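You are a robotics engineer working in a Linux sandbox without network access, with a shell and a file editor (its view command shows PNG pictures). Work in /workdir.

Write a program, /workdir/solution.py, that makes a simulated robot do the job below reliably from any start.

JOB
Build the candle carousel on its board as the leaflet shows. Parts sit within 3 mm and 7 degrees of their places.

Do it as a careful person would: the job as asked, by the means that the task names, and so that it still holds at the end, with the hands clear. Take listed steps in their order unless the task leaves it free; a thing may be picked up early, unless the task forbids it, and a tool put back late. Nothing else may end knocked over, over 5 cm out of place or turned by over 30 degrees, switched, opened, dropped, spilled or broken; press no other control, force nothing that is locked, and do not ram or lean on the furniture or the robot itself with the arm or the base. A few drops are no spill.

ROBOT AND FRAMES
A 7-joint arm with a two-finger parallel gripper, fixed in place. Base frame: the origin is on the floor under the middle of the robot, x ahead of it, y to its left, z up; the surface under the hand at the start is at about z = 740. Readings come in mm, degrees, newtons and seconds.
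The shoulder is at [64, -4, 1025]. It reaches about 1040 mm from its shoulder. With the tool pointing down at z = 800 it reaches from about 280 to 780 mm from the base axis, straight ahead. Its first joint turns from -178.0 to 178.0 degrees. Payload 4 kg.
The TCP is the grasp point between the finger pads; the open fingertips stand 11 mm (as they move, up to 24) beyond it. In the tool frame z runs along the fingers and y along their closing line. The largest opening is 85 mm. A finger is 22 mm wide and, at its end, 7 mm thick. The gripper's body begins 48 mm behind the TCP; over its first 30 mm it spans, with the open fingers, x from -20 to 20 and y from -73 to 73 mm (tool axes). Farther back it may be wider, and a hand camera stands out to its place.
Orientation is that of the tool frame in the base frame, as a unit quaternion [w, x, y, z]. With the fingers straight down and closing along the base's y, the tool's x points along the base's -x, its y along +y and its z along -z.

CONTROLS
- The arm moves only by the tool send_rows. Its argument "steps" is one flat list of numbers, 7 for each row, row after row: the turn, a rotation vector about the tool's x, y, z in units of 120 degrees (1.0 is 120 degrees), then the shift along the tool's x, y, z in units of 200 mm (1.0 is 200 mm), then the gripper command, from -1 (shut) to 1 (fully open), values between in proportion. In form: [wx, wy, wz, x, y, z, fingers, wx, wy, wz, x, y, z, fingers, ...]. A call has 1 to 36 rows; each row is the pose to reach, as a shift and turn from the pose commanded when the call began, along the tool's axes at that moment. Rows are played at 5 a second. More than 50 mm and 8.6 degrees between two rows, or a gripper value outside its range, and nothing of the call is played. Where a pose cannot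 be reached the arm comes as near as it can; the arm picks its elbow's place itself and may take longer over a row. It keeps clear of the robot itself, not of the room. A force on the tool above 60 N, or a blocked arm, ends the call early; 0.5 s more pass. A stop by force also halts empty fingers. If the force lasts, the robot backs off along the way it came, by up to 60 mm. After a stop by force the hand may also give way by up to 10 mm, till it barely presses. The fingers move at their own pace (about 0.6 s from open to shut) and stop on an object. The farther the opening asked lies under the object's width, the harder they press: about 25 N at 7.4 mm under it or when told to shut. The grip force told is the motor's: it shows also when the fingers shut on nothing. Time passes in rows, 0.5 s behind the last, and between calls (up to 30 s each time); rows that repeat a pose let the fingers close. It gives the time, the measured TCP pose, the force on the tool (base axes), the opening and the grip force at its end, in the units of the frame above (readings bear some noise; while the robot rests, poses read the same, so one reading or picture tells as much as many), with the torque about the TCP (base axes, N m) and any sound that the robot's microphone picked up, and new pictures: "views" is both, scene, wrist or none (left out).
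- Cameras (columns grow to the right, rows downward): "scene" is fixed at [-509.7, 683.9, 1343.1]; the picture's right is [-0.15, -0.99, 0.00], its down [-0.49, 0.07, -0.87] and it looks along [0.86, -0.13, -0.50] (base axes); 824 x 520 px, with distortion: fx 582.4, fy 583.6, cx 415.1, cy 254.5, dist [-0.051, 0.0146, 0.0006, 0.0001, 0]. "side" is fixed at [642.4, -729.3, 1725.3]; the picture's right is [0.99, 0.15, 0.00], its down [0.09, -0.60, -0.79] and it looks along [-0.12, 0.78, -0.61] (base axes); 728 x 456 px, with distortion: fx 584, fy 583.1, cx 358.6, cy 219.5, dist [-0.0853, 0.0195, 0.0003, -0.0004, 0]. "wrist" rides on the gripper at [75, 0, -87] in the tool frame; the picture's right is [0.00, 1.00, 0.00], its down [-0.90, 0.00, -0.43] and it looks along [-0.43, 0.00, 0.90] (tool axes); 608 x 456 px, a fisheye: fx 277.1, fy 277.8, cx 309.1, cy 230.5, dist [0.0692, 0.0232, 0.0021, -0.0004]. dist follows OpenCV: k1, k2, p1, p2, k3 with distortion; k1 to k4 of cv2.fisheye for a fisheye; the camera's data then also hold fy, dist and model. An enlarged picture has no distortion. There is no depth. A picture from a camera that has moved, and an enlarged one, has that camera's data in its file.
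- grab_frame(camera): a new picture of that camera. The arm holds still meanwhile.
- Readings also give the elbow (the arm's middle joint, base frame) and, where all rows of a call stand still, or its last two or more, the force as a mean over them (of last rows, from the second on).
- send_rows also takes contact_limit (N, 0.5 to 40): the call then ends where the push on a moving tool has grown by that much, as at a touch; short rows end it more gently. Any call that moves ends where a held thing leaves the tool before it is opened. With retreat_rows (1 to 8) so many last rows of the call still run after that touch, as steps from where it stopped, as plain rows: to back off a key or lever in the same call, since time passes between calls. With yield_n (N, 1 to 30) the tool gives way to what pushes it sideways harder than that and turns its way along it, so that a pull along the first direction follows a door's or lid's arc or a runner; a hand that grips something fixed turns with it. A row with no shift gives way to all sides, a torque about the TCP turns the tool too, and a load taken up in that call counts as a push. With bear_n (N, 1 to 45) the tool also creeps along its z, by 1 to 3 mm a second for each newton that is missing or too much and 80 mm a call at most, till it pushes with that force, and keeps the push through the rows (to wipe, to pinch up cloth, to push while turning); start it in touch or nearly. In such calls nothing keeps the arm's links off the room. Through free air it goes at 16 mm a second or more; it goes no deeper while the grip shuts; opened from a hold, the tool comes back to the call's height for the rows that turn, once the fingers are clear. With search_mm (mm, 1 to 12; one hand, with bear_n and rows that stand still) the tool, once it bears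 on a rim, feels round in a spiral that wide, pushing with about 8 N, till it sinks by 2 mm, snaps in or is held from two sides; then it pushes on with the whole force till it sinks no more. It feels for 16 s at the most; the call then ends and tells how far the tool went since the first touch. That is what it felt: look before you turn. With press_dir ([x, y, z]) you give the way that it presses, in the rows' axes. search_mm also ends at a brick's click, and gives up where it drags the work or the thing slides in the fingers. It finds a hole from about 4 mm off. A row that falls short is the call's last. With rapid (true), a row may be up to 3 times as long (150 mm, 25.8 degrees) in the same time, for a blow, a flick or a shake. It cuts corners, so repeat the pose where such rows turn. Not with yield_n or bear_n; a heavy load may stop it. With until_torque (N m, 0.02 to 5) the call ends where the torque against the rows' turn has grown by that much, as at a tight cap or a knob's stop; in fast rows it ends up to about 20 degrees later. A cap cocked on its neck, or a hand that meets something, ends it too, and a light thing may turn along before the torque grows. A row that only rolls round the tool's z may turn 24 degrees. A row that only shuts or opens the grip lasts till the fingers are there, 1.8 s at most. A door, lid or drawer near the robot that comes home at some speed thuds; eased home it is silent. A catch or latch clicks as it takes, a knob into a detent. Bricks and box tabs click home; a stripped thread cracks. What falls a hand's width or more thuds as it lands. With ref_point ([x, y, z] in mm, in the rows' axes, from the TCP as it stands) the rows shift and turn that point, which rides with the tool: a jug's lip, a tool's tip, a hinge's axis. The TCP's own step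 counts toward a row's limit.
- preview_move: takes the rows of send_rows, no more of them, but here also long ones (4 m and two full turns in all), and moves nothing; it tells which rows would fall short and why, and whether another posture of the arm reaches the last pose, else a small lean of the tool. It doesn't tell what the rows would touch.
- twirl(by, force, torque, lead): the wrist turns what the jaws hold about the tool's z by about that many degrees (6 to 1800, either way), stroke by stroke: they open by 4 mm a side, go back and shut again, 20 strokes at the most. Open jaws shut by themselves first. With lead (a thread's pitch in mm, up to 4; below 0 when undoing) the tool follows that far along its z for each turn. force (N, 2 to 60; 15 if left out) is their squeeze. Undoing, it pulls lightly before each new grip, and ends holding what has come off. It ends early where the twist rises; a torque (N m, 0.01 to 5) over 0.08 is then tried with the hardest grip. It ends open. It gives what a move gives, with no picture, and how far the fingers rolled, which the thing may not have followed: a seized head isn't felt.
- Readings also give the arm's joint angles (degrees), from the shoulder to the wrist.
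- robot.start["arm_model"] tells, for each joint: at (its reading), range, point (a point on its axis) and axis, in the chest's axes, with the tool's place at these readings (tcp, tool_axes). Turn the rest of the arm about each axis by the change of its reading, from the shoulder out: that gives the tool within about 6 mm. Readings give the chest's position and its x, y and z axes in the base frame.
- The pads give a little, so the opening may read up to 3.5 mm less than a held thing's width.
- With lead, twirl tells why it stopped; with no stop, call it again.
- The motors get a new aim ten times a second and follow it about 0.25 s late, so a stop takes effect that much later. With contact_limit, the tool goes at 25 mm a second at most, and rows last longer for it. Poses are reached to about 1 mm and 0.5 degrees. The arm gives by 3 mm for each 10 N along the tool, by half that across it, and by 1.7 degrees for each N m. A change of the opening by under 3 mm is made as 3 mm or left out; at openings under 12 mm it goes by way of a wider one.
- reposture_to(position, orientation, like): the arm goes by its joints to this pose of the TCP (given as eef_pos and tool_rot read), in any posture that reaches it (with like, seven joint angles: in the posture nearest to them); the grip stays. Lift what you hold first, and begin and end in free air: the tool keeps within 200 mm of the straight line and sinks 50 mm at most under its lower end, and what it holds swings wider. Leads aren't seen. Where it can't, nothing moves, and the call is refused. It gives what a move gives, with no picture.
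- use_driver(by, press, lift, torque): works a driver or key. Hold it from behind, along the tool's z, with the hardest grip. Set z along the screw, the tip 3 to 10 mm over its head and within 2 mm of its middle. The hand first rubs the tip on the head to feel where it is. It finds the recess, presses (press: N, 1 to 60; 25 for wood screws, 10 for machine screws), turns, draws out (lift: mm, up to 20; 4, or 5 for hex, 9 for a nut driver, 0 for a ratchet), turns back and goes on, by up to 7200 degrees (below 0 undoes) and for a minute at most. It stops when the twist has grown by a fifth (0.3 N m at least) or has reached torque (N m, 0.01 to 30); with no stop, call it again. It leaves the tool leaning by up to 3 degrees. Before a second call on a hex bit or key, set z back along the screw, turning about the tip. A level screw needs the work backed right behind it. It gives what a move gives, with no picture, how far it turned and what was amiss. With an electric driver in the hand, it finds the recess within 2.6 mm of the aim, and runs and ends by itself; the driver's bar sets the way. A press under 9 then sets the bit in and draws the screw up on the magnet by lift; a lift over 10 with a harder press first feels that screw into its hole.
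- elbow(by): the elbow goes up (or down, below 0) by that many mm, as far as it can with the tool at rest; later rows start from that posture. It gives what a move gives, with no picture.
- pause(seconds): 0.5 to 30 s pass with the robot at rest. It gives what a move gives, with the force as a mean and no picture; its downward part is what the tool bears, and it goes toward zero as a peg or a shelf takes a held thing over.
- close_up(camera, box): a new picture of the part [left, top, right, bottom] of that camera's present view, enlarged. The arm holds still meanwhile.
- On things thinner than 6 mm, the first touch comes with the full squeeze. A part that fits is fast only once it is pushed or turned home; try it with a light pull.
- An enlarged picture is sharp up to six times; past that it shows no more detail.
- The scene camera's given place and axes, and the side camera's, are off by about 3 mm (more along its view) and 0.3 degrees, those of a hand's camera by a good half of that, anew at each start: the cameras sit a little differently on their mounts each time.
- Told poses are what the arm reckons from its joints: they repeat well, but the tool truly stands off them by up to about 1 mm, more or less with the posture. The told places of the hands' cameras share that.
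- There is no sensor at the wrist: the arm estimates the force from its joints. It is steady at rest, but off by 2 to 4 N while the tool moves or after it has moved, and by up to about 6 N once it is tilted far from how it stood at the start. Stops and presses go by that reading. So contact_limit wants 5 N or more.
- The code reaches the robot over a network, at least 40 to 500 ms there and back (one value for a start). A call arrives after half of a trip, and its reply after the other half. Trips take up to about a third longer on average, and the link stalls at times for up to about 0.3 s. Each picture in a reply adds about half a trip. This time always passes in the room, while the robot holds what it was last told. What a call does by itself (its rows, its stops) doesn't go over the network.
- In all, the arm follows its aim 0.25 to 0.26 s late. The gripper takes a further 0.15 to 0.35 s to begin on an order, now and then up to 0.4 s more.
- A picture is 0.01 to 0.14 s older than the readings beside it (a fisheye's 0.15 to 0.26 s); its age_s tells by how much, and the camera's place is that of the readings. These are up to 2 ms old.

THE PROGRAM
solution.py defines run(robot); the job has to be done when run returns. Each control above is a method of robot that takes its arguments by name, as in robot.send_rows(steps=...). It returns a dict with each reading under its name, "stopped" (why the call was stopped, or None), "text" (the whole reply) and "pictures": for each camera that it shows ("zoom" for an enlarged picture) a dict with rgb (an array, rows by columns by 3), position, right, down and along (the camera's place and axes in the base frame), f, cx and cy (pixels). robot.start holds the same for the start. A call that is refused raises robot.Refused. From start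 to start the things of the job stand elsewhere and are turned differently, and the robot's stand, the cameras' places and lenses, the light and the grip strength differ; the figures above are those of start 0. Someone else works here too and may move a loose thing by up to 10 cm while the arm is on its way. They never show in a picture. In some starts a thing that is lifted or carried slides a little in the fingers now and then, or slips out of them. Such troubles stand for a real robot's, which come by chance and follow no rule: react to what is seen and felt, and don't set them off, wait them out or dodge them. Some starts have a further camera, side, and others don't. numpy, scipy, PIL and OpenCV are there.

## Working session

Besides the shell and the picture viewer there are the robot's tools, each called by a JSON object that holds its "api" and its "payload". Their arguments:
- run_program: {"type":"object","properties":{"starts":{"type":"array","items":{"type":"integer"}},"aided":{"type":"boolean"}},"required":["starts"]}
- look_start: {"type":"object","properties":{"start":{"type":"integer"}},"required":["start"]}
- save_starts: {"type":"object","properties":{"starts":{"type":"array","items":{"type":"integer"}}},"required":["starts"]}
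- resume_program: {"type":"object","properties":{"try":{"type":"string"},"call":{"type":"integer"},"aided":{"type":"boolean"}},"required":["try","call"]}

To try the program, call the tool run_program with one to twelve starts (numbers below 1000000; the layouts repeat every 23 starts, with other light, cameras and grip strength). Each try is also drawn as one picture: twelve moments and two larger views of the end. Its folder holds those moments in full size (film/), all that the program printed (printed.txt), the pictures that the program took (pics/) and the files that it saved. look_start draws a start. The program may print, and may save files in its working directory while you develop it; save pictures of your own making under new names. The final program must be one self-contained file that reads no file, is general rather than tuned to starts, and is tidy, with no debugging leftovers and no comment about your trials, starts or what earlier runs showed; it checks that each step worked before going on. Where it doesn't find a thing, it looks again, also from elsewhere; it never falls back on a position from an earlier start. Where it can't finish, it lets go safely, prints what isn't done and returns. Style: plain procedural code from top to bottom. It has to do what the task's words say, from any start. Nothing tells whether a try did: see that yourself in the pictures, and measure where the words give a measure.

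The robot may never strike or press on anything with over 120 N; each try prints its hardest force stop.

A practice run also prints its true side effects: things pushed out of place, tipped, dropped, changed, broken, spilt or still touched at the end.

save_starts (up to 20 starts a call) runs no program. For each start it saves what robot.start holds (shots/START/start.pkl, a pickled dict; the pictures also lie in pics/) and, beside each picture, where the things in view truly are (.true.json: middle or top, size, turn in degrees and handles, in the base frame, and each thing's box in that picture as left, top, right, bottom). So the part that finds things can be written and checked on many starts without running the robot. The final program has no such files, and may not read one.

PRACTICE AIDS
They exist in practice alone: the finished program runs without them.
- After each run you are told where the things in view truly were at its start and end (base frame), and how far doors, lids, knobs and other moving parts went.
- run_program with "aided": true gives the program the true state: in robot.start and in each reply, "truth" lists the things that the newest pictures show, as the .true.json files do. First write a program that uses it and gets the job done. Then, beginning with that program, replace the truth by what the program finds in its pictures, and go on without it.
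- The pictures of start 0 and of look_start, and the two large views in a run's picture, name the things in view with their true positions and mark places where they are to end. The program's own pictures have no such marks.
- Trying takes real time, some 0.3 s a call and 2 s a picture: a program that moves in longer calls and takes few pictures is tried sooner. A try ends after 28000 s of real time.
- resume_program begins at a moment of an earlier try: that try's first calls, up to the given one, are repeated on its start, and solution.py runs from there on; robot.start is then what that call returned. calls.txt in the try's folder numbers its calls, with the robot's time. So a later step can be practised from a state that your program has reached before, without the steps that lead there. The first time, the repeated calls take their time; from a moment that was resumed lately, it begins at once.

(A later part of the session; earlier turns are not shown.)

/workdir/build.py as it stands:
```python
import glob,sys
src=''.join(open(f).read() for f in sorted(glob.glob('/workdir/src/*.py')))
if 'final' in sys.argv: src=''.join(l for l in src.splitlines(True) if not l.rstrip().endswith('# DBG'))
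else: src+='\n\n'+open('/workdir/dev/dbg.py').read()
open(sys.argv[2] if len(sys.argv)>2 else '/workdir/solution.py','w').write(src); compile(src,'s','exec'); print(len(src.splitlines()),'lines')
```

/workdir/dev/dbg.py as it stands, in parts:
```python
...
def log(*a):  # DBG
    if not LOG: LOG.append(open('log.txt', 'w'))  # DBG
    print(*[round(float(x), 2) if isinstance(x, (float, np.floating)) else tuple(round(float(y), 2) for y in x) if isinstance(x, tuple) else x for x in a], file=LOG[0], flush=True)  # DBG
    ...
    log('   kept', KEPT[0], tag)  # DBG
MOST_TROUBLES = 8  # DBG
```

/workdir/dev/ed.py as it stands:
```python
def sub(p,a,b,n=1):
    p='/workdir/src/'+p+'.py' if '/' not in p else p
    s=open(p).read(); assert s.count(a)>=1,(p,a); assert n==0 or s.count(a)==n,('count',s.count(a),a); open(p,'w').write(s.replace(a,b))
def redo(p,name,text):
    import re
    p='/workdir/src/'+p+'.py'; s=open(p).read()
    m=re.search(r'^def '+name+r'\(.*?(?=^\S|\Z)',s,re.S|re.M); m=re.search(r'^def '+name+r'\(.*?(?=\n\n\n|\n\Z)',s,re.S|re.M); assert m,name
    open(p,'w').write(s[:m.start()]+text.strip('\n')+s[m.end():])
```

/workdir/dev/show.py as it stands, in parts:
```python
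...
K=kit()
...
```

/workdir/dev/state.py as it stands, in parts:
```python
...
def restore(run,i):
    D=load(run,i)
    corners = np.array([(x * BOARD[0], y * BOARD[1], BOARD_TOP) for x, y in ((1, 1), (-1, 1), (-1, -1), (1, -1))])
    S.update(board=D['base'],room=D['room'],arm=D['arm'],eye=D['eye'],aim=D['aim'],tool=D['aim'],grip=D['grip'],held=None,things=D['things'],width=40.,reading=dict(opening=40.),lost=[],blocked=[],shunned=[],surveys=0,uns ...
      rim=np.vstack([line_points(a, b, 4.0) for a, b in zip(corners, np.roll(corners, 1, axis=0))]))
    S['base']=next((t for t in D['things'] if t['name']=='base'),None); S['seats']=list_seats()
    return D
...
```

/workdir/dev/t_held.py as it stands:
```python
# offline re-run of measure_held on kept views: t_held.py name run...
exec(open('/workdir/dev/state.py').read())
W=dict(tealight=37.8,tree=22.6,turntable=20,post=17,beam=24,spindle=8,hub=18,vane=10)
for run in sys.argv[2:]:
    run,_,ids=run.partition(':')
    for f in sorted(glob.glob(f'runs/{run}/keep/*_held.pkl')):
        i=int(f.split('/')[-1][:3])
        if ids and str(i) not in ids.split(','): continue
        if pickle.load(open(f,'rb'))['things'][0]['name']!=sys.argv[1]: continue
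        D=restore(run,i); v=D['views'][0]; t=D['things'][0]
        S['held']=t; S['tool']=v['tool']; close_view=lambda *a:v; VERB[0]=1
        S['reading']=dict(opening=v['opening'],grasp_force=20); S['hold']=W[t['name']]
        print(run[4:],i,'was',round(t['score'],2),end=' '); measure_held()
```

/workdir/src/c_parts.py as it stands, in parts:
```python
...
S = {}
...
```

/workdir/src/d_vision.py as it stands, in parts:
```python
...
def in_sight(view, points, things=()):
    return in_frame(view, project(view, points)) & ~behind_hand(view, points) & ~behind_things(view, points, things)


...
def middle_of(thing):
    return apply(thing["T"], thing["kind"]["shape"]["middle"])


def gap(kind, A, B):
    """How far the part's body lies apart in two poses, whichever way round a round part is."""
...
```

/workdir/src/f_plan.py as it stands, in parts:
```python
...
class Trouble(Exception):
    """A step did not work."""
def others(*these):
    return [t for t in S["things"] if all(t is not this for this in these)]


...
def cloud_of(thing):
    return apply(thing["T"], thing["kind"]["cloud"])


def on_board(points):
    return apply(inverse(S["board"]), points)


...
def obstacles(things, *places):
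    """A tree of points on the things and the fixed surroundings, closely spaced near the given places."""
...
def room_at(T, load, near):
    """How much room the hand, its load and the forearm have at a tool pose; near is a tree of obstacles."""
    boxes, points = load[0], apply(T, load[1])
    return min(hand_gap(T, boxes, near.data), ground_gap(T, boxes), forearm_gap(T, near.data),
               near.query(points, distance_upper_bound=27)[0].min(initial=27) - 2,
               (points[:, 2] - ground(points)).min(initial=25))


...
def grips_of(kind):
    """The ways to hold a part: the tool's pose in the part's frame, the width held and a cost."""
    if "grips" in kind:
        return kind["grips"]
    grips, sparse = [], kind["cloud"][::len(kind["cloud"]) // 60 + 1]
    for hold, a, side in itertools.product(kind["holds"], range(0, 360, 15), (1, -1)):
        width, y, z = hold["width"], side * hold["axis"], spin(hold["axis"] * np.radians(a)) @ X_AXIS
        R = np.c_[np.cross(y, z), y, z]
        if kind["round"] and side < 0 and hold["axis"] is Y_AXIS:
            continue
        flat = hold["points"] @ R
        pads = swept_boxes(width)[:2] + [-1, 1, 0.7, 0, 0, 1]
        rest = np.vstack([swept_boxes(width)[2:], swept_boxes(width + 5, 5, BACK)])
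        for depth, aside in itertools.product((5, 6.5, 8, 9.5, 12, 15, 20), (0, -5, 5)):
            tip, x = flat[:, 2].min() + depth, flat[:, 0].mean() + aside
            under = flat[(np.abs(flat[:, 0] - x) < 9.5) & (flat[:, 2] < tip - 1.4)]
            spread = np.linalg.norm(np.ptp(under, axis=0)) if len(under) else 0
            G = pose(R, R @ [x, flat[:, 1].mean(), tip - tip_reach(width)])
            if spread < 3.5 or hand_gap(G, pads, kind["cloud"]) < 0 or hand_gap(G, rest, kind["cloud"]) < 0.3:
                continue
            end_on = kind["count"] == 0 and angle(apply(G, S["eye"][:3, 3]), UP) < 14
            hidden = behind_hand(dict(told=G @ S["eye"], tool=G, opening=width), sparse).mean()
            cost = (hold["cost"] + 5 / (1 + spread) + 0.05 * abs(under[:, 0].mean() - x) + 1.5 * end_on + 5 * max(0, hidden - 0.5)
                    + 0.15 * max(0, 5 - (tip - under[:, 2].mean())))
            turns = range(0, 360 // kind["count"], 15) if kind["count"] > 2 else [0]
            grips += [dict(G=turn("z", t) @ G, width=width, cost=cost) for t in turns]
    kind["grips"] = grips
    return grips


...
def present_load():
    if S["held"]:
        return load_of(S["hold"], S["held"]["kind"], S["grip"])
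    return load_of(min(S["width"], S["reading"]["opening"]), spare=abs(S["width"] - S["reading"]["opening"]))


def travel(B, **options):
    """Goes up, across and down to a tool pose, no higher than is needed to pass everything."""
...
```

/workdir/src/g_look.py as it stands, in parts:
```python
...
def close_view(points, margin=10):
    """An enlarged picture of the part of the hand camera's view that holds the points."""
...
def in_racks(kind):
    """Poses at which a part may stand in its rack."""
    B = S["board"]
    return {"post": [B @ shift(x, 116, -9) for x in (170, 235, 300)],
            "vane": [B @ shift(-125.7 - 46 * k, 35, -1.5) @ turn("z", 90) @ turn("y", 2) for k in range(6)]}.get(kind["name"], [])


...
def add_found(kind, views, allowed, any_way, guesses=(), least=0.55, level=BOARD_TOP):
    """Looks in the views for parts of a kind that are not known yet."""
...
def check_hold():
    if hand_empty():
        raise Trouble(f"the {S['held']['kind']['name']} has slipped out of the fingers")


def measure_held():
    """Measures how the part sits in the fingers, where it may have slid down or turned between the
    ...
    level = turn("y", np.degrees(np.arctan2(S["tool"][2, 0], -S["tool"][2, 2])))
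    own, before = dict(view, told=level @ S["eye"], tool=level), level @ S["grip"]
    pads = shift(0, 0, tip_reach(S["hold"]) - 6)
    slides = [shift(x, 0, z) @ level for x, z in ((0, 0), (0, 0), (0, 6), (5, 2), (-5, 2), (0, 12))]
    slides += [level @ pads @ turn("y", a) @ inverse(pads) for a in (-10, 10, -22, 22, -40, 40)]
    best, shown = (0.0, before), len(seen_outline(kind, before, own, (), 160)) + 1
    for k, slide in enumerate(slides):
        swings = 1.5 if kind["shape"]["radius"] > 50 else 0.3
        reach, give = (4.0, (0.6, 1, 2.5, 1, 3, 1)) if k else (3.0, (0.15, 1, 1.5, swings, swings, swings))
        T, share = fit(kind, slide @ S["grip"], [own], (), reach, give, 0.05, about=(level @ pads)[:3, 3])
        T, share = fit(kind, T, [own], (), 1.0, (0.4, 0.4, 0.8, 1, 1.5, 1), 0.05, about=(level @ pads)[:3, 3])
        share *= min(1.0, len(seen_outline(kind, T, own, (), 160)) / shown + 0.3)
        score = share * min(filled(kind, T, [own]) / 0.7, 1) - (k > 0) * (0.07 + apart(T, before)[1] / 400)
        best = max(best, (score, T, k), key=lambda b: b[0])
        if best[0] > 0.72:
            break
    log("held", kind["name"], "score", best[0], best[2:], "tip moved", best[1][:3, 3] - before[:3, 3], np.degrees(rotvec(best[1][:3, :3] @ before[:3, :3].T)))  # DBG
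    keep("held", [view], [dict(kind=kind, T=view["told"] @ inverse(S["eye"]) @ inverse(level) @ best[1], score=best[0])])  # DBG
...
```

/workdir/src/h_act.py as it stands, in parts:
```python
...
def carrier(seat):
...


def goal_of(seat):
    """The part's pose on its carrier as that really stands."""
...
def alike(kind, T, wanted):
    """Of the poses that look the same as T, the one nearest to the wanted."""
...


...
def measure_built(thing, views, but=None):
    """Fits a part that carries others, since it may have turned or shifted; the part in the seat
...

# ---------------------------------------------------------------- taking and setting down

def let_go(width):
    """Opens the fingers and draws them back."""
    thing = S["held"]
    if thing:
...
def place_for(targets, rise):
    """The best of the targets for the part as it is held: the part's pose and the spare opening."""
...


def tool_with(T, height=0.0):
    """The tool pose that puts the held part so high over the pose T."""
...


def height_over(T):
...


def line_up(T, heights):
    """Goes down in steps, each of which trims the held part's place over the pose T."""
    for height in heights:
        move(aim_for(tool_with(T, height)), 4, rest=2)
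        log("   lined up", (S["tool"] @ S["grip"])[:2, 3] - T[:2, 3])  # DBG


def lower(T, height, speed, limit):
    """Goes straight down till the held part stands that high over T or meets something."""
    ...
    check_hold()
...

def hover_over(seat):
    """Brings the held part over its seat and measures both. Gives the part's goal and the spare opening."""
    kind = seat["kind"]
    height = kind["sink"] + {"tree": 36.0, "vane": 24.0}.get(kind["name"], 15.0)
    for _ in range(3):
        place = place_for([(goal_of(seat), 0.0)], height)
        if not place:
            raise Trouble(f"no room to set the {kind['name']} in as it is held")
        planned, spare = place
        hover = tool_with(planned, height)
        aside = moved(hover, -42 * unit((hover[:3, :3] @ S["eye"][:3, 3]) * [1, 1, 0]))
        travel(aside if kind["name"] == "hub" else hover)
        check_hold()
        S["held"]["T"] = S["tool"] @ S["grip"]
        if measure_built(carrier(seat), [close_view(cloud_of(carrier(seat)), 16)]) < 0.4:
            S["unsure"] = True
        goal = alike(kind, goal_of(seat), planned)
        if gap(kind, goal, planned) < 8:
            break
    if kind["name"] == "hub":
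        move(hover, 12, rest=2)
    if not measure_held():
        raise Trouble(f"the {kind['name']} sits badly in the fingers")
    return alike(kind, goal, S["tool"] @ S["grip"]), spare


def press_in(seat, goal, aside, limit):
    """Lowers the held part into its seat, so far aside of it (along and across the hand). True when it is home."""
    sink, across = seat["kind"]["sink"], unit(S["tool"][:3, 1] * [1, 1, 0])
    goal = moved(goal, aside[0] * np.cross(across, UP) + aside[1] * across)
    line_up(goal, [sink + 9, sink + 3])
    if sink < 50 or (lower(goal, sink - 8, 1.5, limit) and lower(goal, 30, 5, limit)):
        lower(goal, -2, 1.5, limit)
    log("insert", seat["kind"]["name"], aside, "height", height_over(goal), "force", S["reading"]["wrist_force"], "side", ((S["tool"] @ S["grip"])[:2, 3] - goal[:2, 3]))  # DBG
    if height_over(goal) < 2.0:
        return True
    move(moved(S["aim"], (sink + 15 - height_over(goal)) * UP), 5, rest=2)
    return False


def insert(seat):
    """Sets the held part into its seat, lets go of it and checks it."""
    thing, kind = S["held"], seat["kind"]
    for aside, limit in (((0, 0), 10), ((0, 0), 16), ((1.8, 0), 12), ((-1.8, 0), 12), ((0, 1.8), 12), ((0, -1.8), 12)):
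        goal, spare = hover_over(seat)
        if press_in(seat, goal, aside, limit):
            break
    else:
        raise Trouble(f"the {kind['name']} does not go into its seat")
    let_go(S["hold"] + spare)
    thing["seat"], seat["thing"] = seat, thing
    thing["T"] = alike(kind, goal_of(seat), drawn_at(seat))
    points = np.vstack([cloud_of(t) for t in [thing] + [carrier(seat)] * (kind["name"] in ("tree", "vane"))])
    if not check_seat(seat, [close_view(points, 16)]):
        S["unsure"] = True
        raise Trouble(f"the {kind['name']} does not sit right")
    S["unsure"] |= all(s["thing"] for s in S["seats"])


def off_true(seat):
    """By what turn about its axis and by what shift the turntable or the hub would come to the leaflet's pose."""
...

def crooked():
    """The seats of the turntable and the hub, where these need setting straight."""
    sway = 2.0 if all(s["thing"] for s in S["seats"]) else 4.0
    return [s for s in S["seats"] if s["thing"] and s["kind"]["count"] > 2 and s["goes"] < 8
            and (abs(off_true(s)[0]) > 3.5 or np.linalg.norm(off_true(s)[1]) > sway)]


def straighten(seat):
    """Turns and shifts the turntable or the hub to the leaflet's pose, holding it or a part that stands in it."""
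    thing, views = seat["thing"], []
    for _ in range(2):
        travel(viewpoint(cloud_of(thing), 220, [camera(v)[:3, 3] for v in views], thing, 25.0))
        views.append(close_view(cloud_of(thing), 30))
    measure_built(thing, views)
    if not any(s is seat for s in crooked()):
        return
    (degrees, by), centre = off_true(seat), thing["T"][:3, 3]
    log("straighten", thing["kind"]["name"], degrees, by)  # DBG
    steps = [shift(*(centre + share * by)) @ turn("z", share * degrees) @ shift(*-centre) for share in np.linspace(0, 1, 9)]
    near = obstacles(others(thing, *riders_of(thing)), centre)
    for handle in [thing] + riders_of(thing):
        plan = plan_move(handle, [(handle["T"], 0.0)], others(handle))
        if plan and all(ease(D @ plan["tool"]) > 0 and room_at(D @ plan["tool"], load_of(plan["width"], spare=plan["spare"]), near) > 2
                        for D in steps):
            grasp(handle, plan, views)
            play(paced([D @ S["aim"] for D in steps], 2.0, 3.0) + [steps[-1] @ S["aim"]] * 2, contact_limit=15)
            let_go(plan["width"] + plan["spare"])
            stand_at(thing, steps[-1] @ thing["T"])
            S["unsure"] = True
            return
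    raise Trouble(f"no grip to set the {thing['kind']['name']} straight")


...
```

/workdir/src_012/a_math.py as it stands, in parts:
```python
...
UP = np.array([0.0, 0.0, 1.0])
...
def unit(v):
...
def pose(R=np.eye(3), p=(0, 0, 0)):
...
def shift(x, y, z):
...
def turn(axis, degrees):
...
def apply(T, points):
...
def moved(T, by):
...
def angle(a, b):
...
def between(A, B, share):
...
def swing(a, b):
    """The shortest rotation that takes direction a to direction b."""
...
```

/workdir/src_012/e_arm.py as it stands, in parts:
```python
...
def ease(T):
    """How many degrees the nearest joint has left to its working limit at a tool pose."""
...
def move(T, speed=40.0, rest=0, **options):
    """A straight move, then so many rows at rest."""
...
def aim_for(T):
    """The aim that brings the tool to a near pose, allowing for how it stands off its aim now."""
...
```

View /workdir/v/s.png

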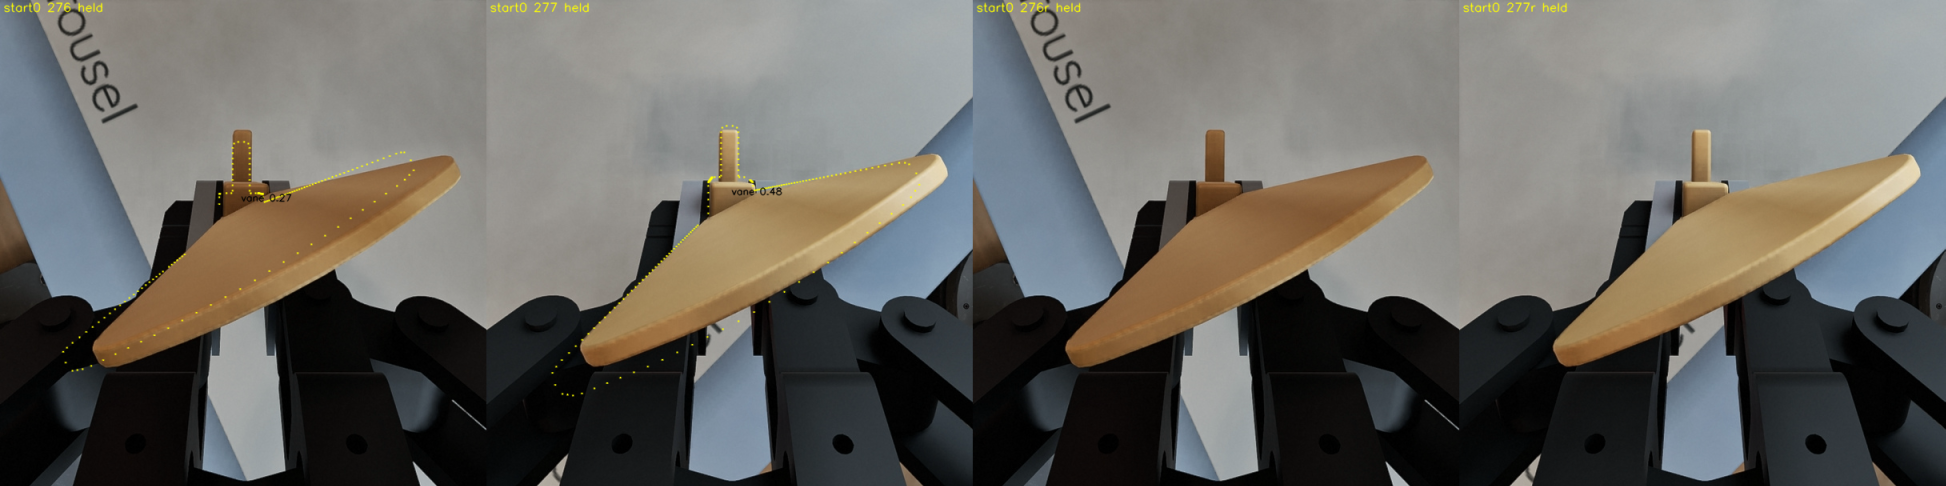

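```bash
cd /workdir && cat > /tmp/e4.py <<'E'
exec(open('/workdir/dev/ed.py').read())
sub('g_look','''        reach, give = (4.0, (0.6, 1, 2.5, 1, 3, 1)) if k else (3.0, (0.15, 1, 1.5, swings, swings, swings))
''','''        reach, give = {0: (3.0, (0.15, 1, 1.5, swings, swings, swings)),
                       1: (7.0, (0.6, 1, 2.5, 2 * swings, 3, 2 * swings))}.get(k, (4.0, (0.6, 1, 2.5, 1, 3, 1)))
''')
sub('f_plan','''            end_on = kind["count"] == 0 and angle(apply(G, S["eye"][:3, 3]), UP) < 14
''','''            eye = apply(G, S["eye"][:3, 3])
            end_on = angle(eye, UP) < 14 if kind["count"] == 0 else np.linalg.norm(sparse - eye, axis=1).min() < 70
''')
# 6 look aside, 9 retries
redo('h_act','hover_over','''
def lookout(hover, thing):
    """The tool pose near hover from which the camera sees the thing best, past the hand and the part in it."""
    points = cloud_of(thing)
    points = points[::len(points) // 150 + 1]
    near, load = obstacles(others(S["held"]), hover[:3, 3]), present_load()
    least = min(room_at(hover, load, near) - 1, 8.0)

    def shown(T):
        view = dict(S["lens"], told=T @ S["eye"], tool=T, opening=S["hold"])
        return in_sight(view, points, [dict(S["held"], T=T @ S["grip"])]).mean()
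    if shown(hover) > 0.62:
        return hover
    asides = [moved(hover, 42 * turn("z", a)[:3, 0] + 8 * UP) for a in range(0, 360, 30)]
    asides = [T for T in asides if ease(T) > 0 and all(room_at(between(hover, T, s), load, near) > least for s in (0.4, 0.7, 1))]
    log("   lookout", shown(hover), [round(shown(T), 2) for T in asides])  # DBG
    return max([hover] + asides, key=lambda T: shown(T) + 0.12 * (T is hover))


def hover_over(seat):
    """Brings the held part over its seat and measures both. Gives the part's goal and the spare opening."""
    kind = seat["kind"]
    height = kind["sink"] + {"tree": 36.0, "vane": 24.0}.get(kind["name"], 15.0)
    for _ in range(4):
        place = place_for([(goal_of(seat), 0.0)], height)
        if not place:
            raise Trouble(f"no room to set the {kind['name']} in as it is held")
        planned, spare = place
        hover, grip = tool_with(planned, height), S["grip"]
        aside = lookout(hover, carrier(seat))
        travel(aside)
        check_hold()
        S["held"]["T"] = S["tool"] @ S["grip"]
        if measure_built(carrier(seat), [close_view(cloud_of(carrier(seat)), 16)]) < 0.4:
            S["unsure"] = True
        if aside is not hover:
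            move(hover, 12, rest=2)
        if not measure_held():
            travel(moved(hover, 50 * UP + 50 * unit((hover[:3, 3] - S["board"][:3, 3] + 1) * [1, 1, 0])))
            if not measure_held():
                raise Trouble(f"the {kind['name']} sits badly in the fingers")
            continue
        goal = alike(kind, goal_of(seat), planned)
        if gap(kind, goal, planned) < 8 and gap(kind, grip, S["grip"]) < 12:
            return alike(kind, goal, S["tool"] @ S["grip"]), spare
    raise Trouble(f"the {kind['name']} could not be lined up with its seat")
''')
redo('h_act','press_in','''
def press_in(seat, goal, aside, limit):
    """Lowers the held part into its seat, so far aside of it (along and across the hand).
    Gives how far it stays short, and lifts it again where it isn't home."""
    sink, across = seat["kind"]["sink"], unit(S["tool"][:3, 1] * [1, 1, 0])
    goal = moved(goal, aside[0] * np.cross(across, UP) + aside[1] * across)
    line_up(goal, [sink + 10, sink + 6, sink + 3])
    if sink < 50 or (lower(goal, sink - 8, 1.5, limit) and lower(goal, 30, 5, limit)):
        lower(goal, -2, 1.5, limit)
    short = height_over(goal)
    log("insert", seat["kind"]["name"], aside, "height", height_over(goal), "force", S["reading"]["wrist_force"], "side", ((S["tool"] @ S["grip"])[:2, 3] - goal[:2, 3]))  # DBG
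    if short > HOME:
        move(moved(S["aim"], (sink + 15 - short) * UP), 5, rest=2)
    return short
''')
sub('h_act','''    for aside, limit in (((0, 0), 10), ((0, 0), 16), ((1.8, 0), 12), ((-1.8, 0), 12), ((0, 1.8), 12), ((0, -1.8), 12)):
        goal, spare = hover_over(seat)
        if press_in(seat, goal, aside, limit):
            break
''','''    short, grips = np.inf, []
    for aside in ((0, 0), (0, 0), (0, 0), (1.5, 0), (-1.5, 0), (0, 1.5), (0, -1.5)):
        goal, spare = hover_over(seat)
        grips.append(S["grip"])
        if len(grips) > 2 and angle(grips[0][:3, 2], S["grip"][:3, 2]) > 8:
            raise Trouble(f"the {kind['name']} has turned in the fingers")
        short = press_in(seat, goal, aside, 15.0 if short < 0.3 * kind["sink"] else 8.0)
        if short <= HOME:
            break
''')
sub('h_act','''# ---------------------------------------------------------------- taking and setting down
''','''# ---------------------------------------------------------------- taking and setting down

HOME = 2.0  # a part that stands no higher than this over its place is in

''')
redo('h_act','line_up','''
def line_up(T, heights):
    """Goes down in steps, each of which trims the held part's place over the pose T."""
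    for k, height in enumerate(heights):
        tool = tool_with(T, height)
        move(between(moved(S["aim"], (tool - S["tool"])[2, 3] * UP), aim_for(tool), 0.6 if k else 1.0), 4, rest=2)
        log("   lined up", (S["tool"] @ S["grip"])[:2, 3] - T[:2, 3])  # DBG
''')
# 7 straighten
redo('h_act','crooked','''
def crooked():
    """The seats of the turntable and, once all vanes balance it, the hub, where these need setting straight."""
    done = all(s["thing"] for s in S["seats"])
    return [s for s in S["seats"] if s["thing"] and s["kind"]["count"] > 2 and s["goes"] < 8
            and (done or s["kind"]["name"] == "turntable")
            and (abs(off_true(s)[0]) > {"hub": 2.0}.get(s["kind"]["name"], 3.5) or np.linalg.norm(off_true(s)[1]) > 2.0)]
''')
sub('h_act','''    steps = [shift(*(centre + share * by)) @ turn("z", share * degrees) @ shift(*-centre) for share in np.linspace(0, 1, 9)]
''','''    upright = pose(turn("z", degrees)[:3, :3] @ swing(thing["T"][:3, 2], UP))
    steps = [shift(*(centre + share * by)) @ between(np.eye(4), upright, min(share, 1)) @ shift(*-centre)
             for share in (*np.linspace(0, 1, 9), 1.25, 1)]
''')
sub('h_act','''    raise Trouble(f"no grip to set the {thing['kind']['name']} straight")''','''    seat["goes"] = 8
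    raise Trouble(f"no grip to set the {thing['kind']['name']} straight")''')
E
python /tmp/e4.py; sed -i 's/MOST_TROUBLES = 8/MOST_TROUBLES = 16/' dev/dbg.py; python build.py; python dev/t_held.py vane 012_start0:276,277; for k in vane tealight beam hub tree post spindle turntable; do python dev/t_held.py $k 012_start{0,1,3,6} | awk -v k=$k '{d=$8-$4; s+=d; n++; if(d<-0.08||$8<0.6) print} END{print k,n,s/n}'; done
```

```text
2152 lines
start0 276 was 0.27 held vane score 0.84 (1,) tip moved [-1.91 -0.34  0.45] [2.37 0.16 2.71]
start0 277 was 0.48 held vane score 0.85 (1,) tip moved [-1.92 -0.32  0.36] [2.39 0.08 2.55]
vane 68 0.0238235
start3 6 was 0.26 held tealight score 0.29 (0,) tip moved [ 0.06 -0.01  0.03] [-0.02  0.24 -0.  ]
tealight 34 0.00117647
beam 9 -0.00666667
hub 8 -0.00375
tree 32 0.005
post 18 0.00777778
spindle 15 0.0186667
turntable 8 0
```

```bash
cd /workdir && cat > dev/t_shown.py <<'E'
exec(open('/workdir/dev/state.py').read())
import collections
R=collections.defaultdict(list)
for run in sys.argv[1:]:
    fs=sorted(glob.glob(f'runs/{run}/keep/*.pkl'))
    lens=None
    for f,g in zip(fs,fs[1:]):
        if lens is None and f.endswith('survey.pkl'): lens=load(run,int(f.split('/')[-1][:3]))['views'][0]
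        if not (f.endswith('_built.pkl') and g.endswith('_held.pkl')): continue
        i=int(f.split('/')[-1][:3]); name=pickle.load(open(g,'rb'))['things'][0]['name']
        D=restore(run,i); v=D['views'][0]; t=D['things'][-1]
        points=cloud_of(t); points=points[::len(points)//150+1]
        view=dict(lens,told=v['told'],tool=v['tool'],opening=v['opening'])
        sh=in_sight(view,points,[dict(kind=K[name],T=v['tool']@D['grip'])]).mean()
        R[name].append((round(sh,2),round(t['score'],2)))
for k,v in R.items(): print(k,' '.join(f'{a}/{b}' for a,b in sorted(v)))
E
python dev/t_shown.py 012_start{0,1,2,3,4,6,8,9} | fold -w 200
```

```text
tealight 0.34/0.8 0.35/0.85 0.35/0.86 0.36/0.85 0.37/0.84 0.37/0.86 0.37/0.88 0.37/0.89 0.5/0.84 0.61/0.85 0.69/0.87 0.69/0.9 0.69/0.9 0.7/0.84 0.71/0.87 0.72/0.93 0.73/0.88 0.73/0.89 0.73/0.89 0.73/0
.9 0.75/0.8 0.75/0.85 0.76/0.68 0.77/0.86 0.77/0.88 0.77/0.88 0.77/0.89 0.77/0.89 0.77/0.89 0.77/0.9 0.83/0.81 0.85/0.76 0.85/0.83
turntable 0.56/0.9 0.56/0.91 0.57/0.88 0.57/0.89 0.57/0.91 0.57/0.92 0.6/0.9 0.61/0.89
tree 0.27/0.97 0.4/0.95 0.41/0.96 0.44/0.97 0.45/0.96 0.45/0.96 0.48/0.94 0.49/0.96 0.68/0.97 0.78/0.97 0.92/0.98 0.99/0.99 1.0/0.88 1.0/0.9 1.0/0.93 1.0/0.95 1.0/0.96 1.0/0.96 1.0/0.96 1.0/0.96 1.0/0
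.98 1.0/0.98 1.0/0.98 1.0/0.98
post 0.77/0.86 0.8/0.66 0.85/0.86 0.85/0.88 0.87/0.82 0.87/0.86 0.89/0.87 0.89/0.88 0.91/0.88 0.91/0.88 0.91/0.9 0.91/0.9 0.91/0.9 0.91/0.9 0.91/0.9 0.91/0.91 0.93/0.91
beam 0.61/0.9 0.63/0.87 0.64/0.88 0.64/0.9 0.65/0.87 0.65/0.88 0.65/0.89 0.65/0.89 0.66/0.85 0.7/0.9 0.71/0.87
spindle 0.33/0.93 0.33/0.93 0.33/0.94 0.36/0.93 0.56/0.89 0.6/0.89 0.62/0.92 0.65/0.9
hub 1.0/0.88 1.0/0.92 1.0/0.94 1.0/0.95 1.0/0.95 1.0/0.95 1.0/0.96 1.0/0.96 1.0/0.96 1.0/0.96 1.0/0.96 1.0/0.96 1.0/0.96 1.0/0.96
vane 0.01/0.0 0.01/0.05 0.04/0.87 0.06/0.9 0.15/0.86 0.15/0.86 0.15/0.88 0.15/0.92 0.15/0.93 0.15/0.94 0.16/0.92 0.17/0.91 0.17/0.91 0.17/0.92 0.17/0.93 0.17/0.93 0.17/0.95 0.18/0.84 0.18/0.87 0.19/0.
93 0.2/0.93 0.2/0.94 0.2/0.94 0.2/0.94 0.21/0.93 0.24/0.86 0.25/0.91 0.25/0.91 0.25/0.92 0.26/0.84 0.27/0.71 0.28/0.89 0.28/0.89 0.28/0.94 0.29/0.83 0.29/0.9 0.32/0.74 0.33/0.76 0.37/0.97 0.38/0.93 0.
38/0.94 0.38/0.97 0.38/0.98 0.99/0.8 1.0/0.85 1.0/0.85 1.0/0.92
```

```bash
cd /workdir && python - <<'E'
exec(open('/workdir/dev/ed.py').read())
sub('h_act','shown(hover) > 0.62','shown(hover) > 0.3')
E
cat > dev/t_lookout.py <<'E'
exec(open('/workdir/dev/state.py').read())
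import time
for run in sys.argv[1:]:
    fs=sorted(glob.glob(f'runs/{run}/keep/*.pkl')); lens=None; full=None
    for f,g in zip(fs,fs[1:]):
        if lens is None and f.endswith('survey.pkl'): lens=load(run,int(f.split('/')[-1][:3]))['views'][0]
        if not (f.endswith('_built.pkl') and g.endswith('_held.pkl')): continue
        i=int(f.split('/')[-1][:3]); H=load(run,i+1); name=H['things'][0]['name']
        if name not in('hub','vane'): continue
        D=restore(run,i); t=D['things'][-1]; S['lens']=lens
        held=[x for x in D['things'] if x['name']==name and np.linalg.norm(x['T'][:3,3]-(D['views'][0]['tool']@D['grip'])[:3,3])<3][0]
        S['held']=held; S['hold']={'hub':18,'vane':10}[name]; VERB[0]=1; t0=time.time()
        T=lookout(H['aim'],t); by=(T-H['aim'])[:3,3]@H['aim'][:3,:3]; print(run,i,name,by.round(),round(time.time()-t0,2))
E
python dev/t_lookout.py 012_start{0,6} | sed 's/np.float64//g' | cut -c1-170 | tail -36
```

```text
012_start0 96 hub [0. 0. 0.] 0.01
   lookout 0.17 [(0.2), (0.52), (0.85), (0.86), (0.5), (0.18), (0.17), (0.14)]
012_start0 103 vane [-11.  41.  -8.] 0.04
   lookout 0.24 [(0.88), (0.6), (0.28), (0.12), (0.16), (0.24), (0.6), (0.91)]
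012_start0 110 vane [-11. -41.  -7.] 0.05
   lookout 0.17 [(0.14), (0.17), (0.16), (0.49), (0.84), (0.86), (0.47), (0.19)]
012_start0 117 vane [-11.  40.  -9.] 0.05
   lookout 0.2 [(0.89), (0.55), (0.21), (0.13), (0.15), (0.22), (0.53), (0.84)]
012_start0 124 vane [-11.  41.  -8.] 0.05
012_start0 135 vane [0. 0. 0.] 0.01
   lookout 0.04 [(0.56), (0.75), (0.58), (0.25), (0.0), (0.04), (0.41), (0.57)]
012_start0 157 vane [-16.  40.   4.] 0.04
   lookout 0.03 [(0.62), (0.67), (0.49), (0.15), (0.0), (0.09), (0.49), (0.64)]
012_start0 159 vane [-16.  40.   3.] 0.04
   lookout 0.01 [(0.65), (0.6), (0.43), (0.18), (0.0), (0.09), (0.49), (0.67)]
012_start0 161 vane [  5. -40. -14.] 0.04
012_start0 164 vane [0. 0. 0.] 0.01
012_start0 166 vane [0. 0. 0.] 0.01
012_start0 168 vane [0. 0. 0.] 0.02
   lookout 0.06 [(0.51), (0.78), (0.61), (0.25), (0.0), (0.07), (0.41), (0.53)]
012_start0 281 vane [-14.  40.   3.] 0.06
   lookout 0.29 [(0.47), (0.03), (0.0), (0.04), (0.42), (0.9), (1.0), (1.0), (1.0), (1.0), (1.0), (0.92)]
012_start6 82 hub [-21. -36.  -8.] 0.07
012_start6 89 vane [0. 0. 0.] 0.01
   lookout 0.28 [(0.89), (0.58), (0.25), (0.14), (0.17), (0.25), (0.58), (0.88)]
012_start6 96 vane [-10.  41.  -8.] 0.05
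   lookout 0.17 [(0.17), (0.13), (0.19), (0.54), (0.86), (0.83), (0.46), (0.2)]
012_start6 103 vane [-11. -41.  -7.] 0.06
   lookout 0.18 [(0.83), (0.5), (0.19), (0.13), (0.13), (0.2), (0.54), (0.84)]
012_start6 118 vane [-11. -41.  -7.] 0.06
   lookout 0.18 [(0.51), (0.18), (0.17), (0.17), (0.2), (0.47), (0.86), (0.83)]
012_start6 125 vane [-11. -41.  -7.] 0.04
012_start6 132 vane [0. 0. 0.] 0.01
```

```bash
cd /workdir && python - <<'E'
exec(open('/workdir/dev/ed.py').read())
sub('h_act','shown(hover) > 0.3','shown(hover) > 0.32')
sub('h_act','''    points = cloud_of(thing)
    points = points[::len(points) // 150 + 1]
    near, load''','''    points = cloud_of(thing)
    points = points[points[:, 2] > points[:, 2].max() - 55]
    points = points[::len(points) // 150 + 1]
    near, load''')
E
python dev/t_lookout.py 012_start{0,2,3,6,8} | sed 's/np.float64//g' | cut -c1-170 | grep -B1 hub
cat > dev/t_survey.py <<'E'
exec(open('/workdir/dev/state.py').read())
import time
for run in sys.argv[1:]:
    f=sorted(glob.glob(f'runs/{run}/keep/*_survey.pkl'))[0]
    D=restore(run,int(f.split('/')[-1][:3])); old=D['things'][2:]; S['things']=D['things'][:2]; views=D['views']; t0=time.time()
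    kinds = [k for k in S["kinds"].values() if "holds" in k]
    for kind in kinds: add_found(kind, views, on_table, False, in_racks(kind), 0.66)
    n=len(S['things'])
    for kind in kinds: add_found(kind, views, on_table, True, least=0.45)
    new=S['things'][2:]
    odd=[(t['kind']['name'],on_board(middle_of(t)).round(),round(t['score'],2)) for t in new if not any(o['kind'] is t['kind'] and np.linalg.norm(middle_of(o)-middle_of(t))<8 for o in old)]
    print(run,'old',len(old),'min',round(min(t['score'] for t in old),2),'new',n-2,len(new),'min',round(min(t['score'] for t in new),2),'mean d',round(np.mean([t['score'] for t in new])-np.mean([t['score'] for t in old]),3),odd,round(time.time()-t0),flush=True)
E
(python dev/t_survey.py 012_start{0,1,2,3,4} > /tmp/a.txt &  python dev/t_survey.py 012_start{6,8,9} 011_start{5,7,11} > /tmp/b.txt; wait); cat /tmp/a.txt /tmp/b.txt
```

```text
   lookout 0.07 [(0.36), (0.0), (0.0), (0.0), (0.26), (0.88), (1.0), (1.0), (1.0), (1.0), (1.0), (0.89)]
012_start0 96 hub [-21. -36.  -8.] 0.04
--
   lookout 0.07 [(0.0), (0.0), (0.06), (0.64), (0.95), (1.0), (1.0), (1.0), (1.0), (0.98), (0.7), (0.07)]
012_start2 86 hub [-30. -30.  -8.] 0.04
--
   lookout 0.04 [(0.0), (0.0), (0.05), (0.64), (0.95), (1.0), (1.0), (1.0), (1.0), (0.95), (0.67), (0.07)]
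012_start3 103 hub [-30. -30.  -8.] 0.04
--
   lookout 0.03 [(0.34), (0.0), (0.0), (0.0), (0.26), (0.87), (1.0), (1.0), (1.0), (1.0), (1.0), (0.88)]
012_start6 82 hub [-21. -36.  -8.] 0.04
--
   lookout 0.09 [(0.09), (0.0), (0.0), (0.06), (0.67), (0.97), (1.0), (1.0), (1.0), (1.0), (0.96), (0.74)]
012_start8 96 hub [-30. -30.  -8.] 0.04
   lookout 0.05 [(0.09), (0.0), (0.0), (0.05), (0.64), (0.96), (1.0), (1.0), (1.0), (1.0), (0.96), (0.73)]
012_start8 98 hub [-30. -30.  -8.] 0.04
   lookout 0.05 [(0.06), (0.0), (0.0), (0.08), (0.67), (0.97), (1.0), (1.0), (1.0), (1.0), (0.96), (0.68)]
012_start8 100 hub [-30. -30.  -8.] 0.04
012_start8 102 hub [0. 0. 0.] 0.01
012_start8 104 hub [0. 0. 0.] 0.01
012_start8 106 hub [0. 0. 0.] 0.01
   lookout 0.09 [(0.33), (0.0), (0.0), (0.0), (0.3), (0.89), (1.0), (1.0), (1.0), (1.0), (1.0), (0.9)]
012_start8 112 hub [-21. -37.  -8.] 0.04
012_start0 old 19 min 0.85 new 19 19 min 0.87 mean d -0.0 [] 35
012_start1 old 19 min 0.82 new 19 19 min 0.83 mean d 0.016 [] 45
012_start2 old 19 min 0.87 new 19 19 min 0.88 mean d -0.001 [] 36
012_start3 old 19 min 0.66 new 18 19 min 0.77 mean d 0.007 [] 29
012_start4 old 19 min 0.89 new 19 19 min 0.89 mean d -0.002 [] 24
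012_start6 old 19 min 0.87 new 19 19 min 0.87 mean d 0.004 [] 40
012_start8 old 19 min 0.91 new 19 19 min 0.9 mean d -0.001 [('vane', array([-374., -174.,  -15.]), np.float64(0.96))] 38
012_start9 old 19 min 0.81 new 19 19 min 0.81 mean d -0.002 [] 40
011_start5 old 19 min 0.85 new 19 19 min 0.89 mean d 0.005 [] 32
011_start7 old 19 min 0.86 new 19 19 min 0.9 mean d 0.005 [] 33
011_start11 old 19 min 0.86 new 19 19 min 0.87 mean d -0.002 [('vane', array([-359.,  -38.,   -7.]), np.float64(0.94))] 31
```

```bash
cd /workdir && python build.py && python - <<'E'
import subprocess,resource
subprocess.run('python dev/t_survey.py 012_start0',shell=True); print(resource.getrusage(resource.RUSAGE_CHILDREN).ru_maxrss/1024)
E
free -m; df -h /workdir | tail -1; du -sh runs/* | sort -h | tail -3; cp -r src src_013
```

```text
2153 lines
012_start0 old 19 min 0.85 new 19 19 min 0.87 mean d -0.0 [] 36
144.390625
               total        used        free      shared  buff/cache   available
Mem:            3984         373        3448          13         404        3611
Swap:              0           0           0
/dev/vda        252G  5.2G   76G   7% /
194M	runs/011_start1
217M	runs/012_start0
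293M	runs/012_start6
```

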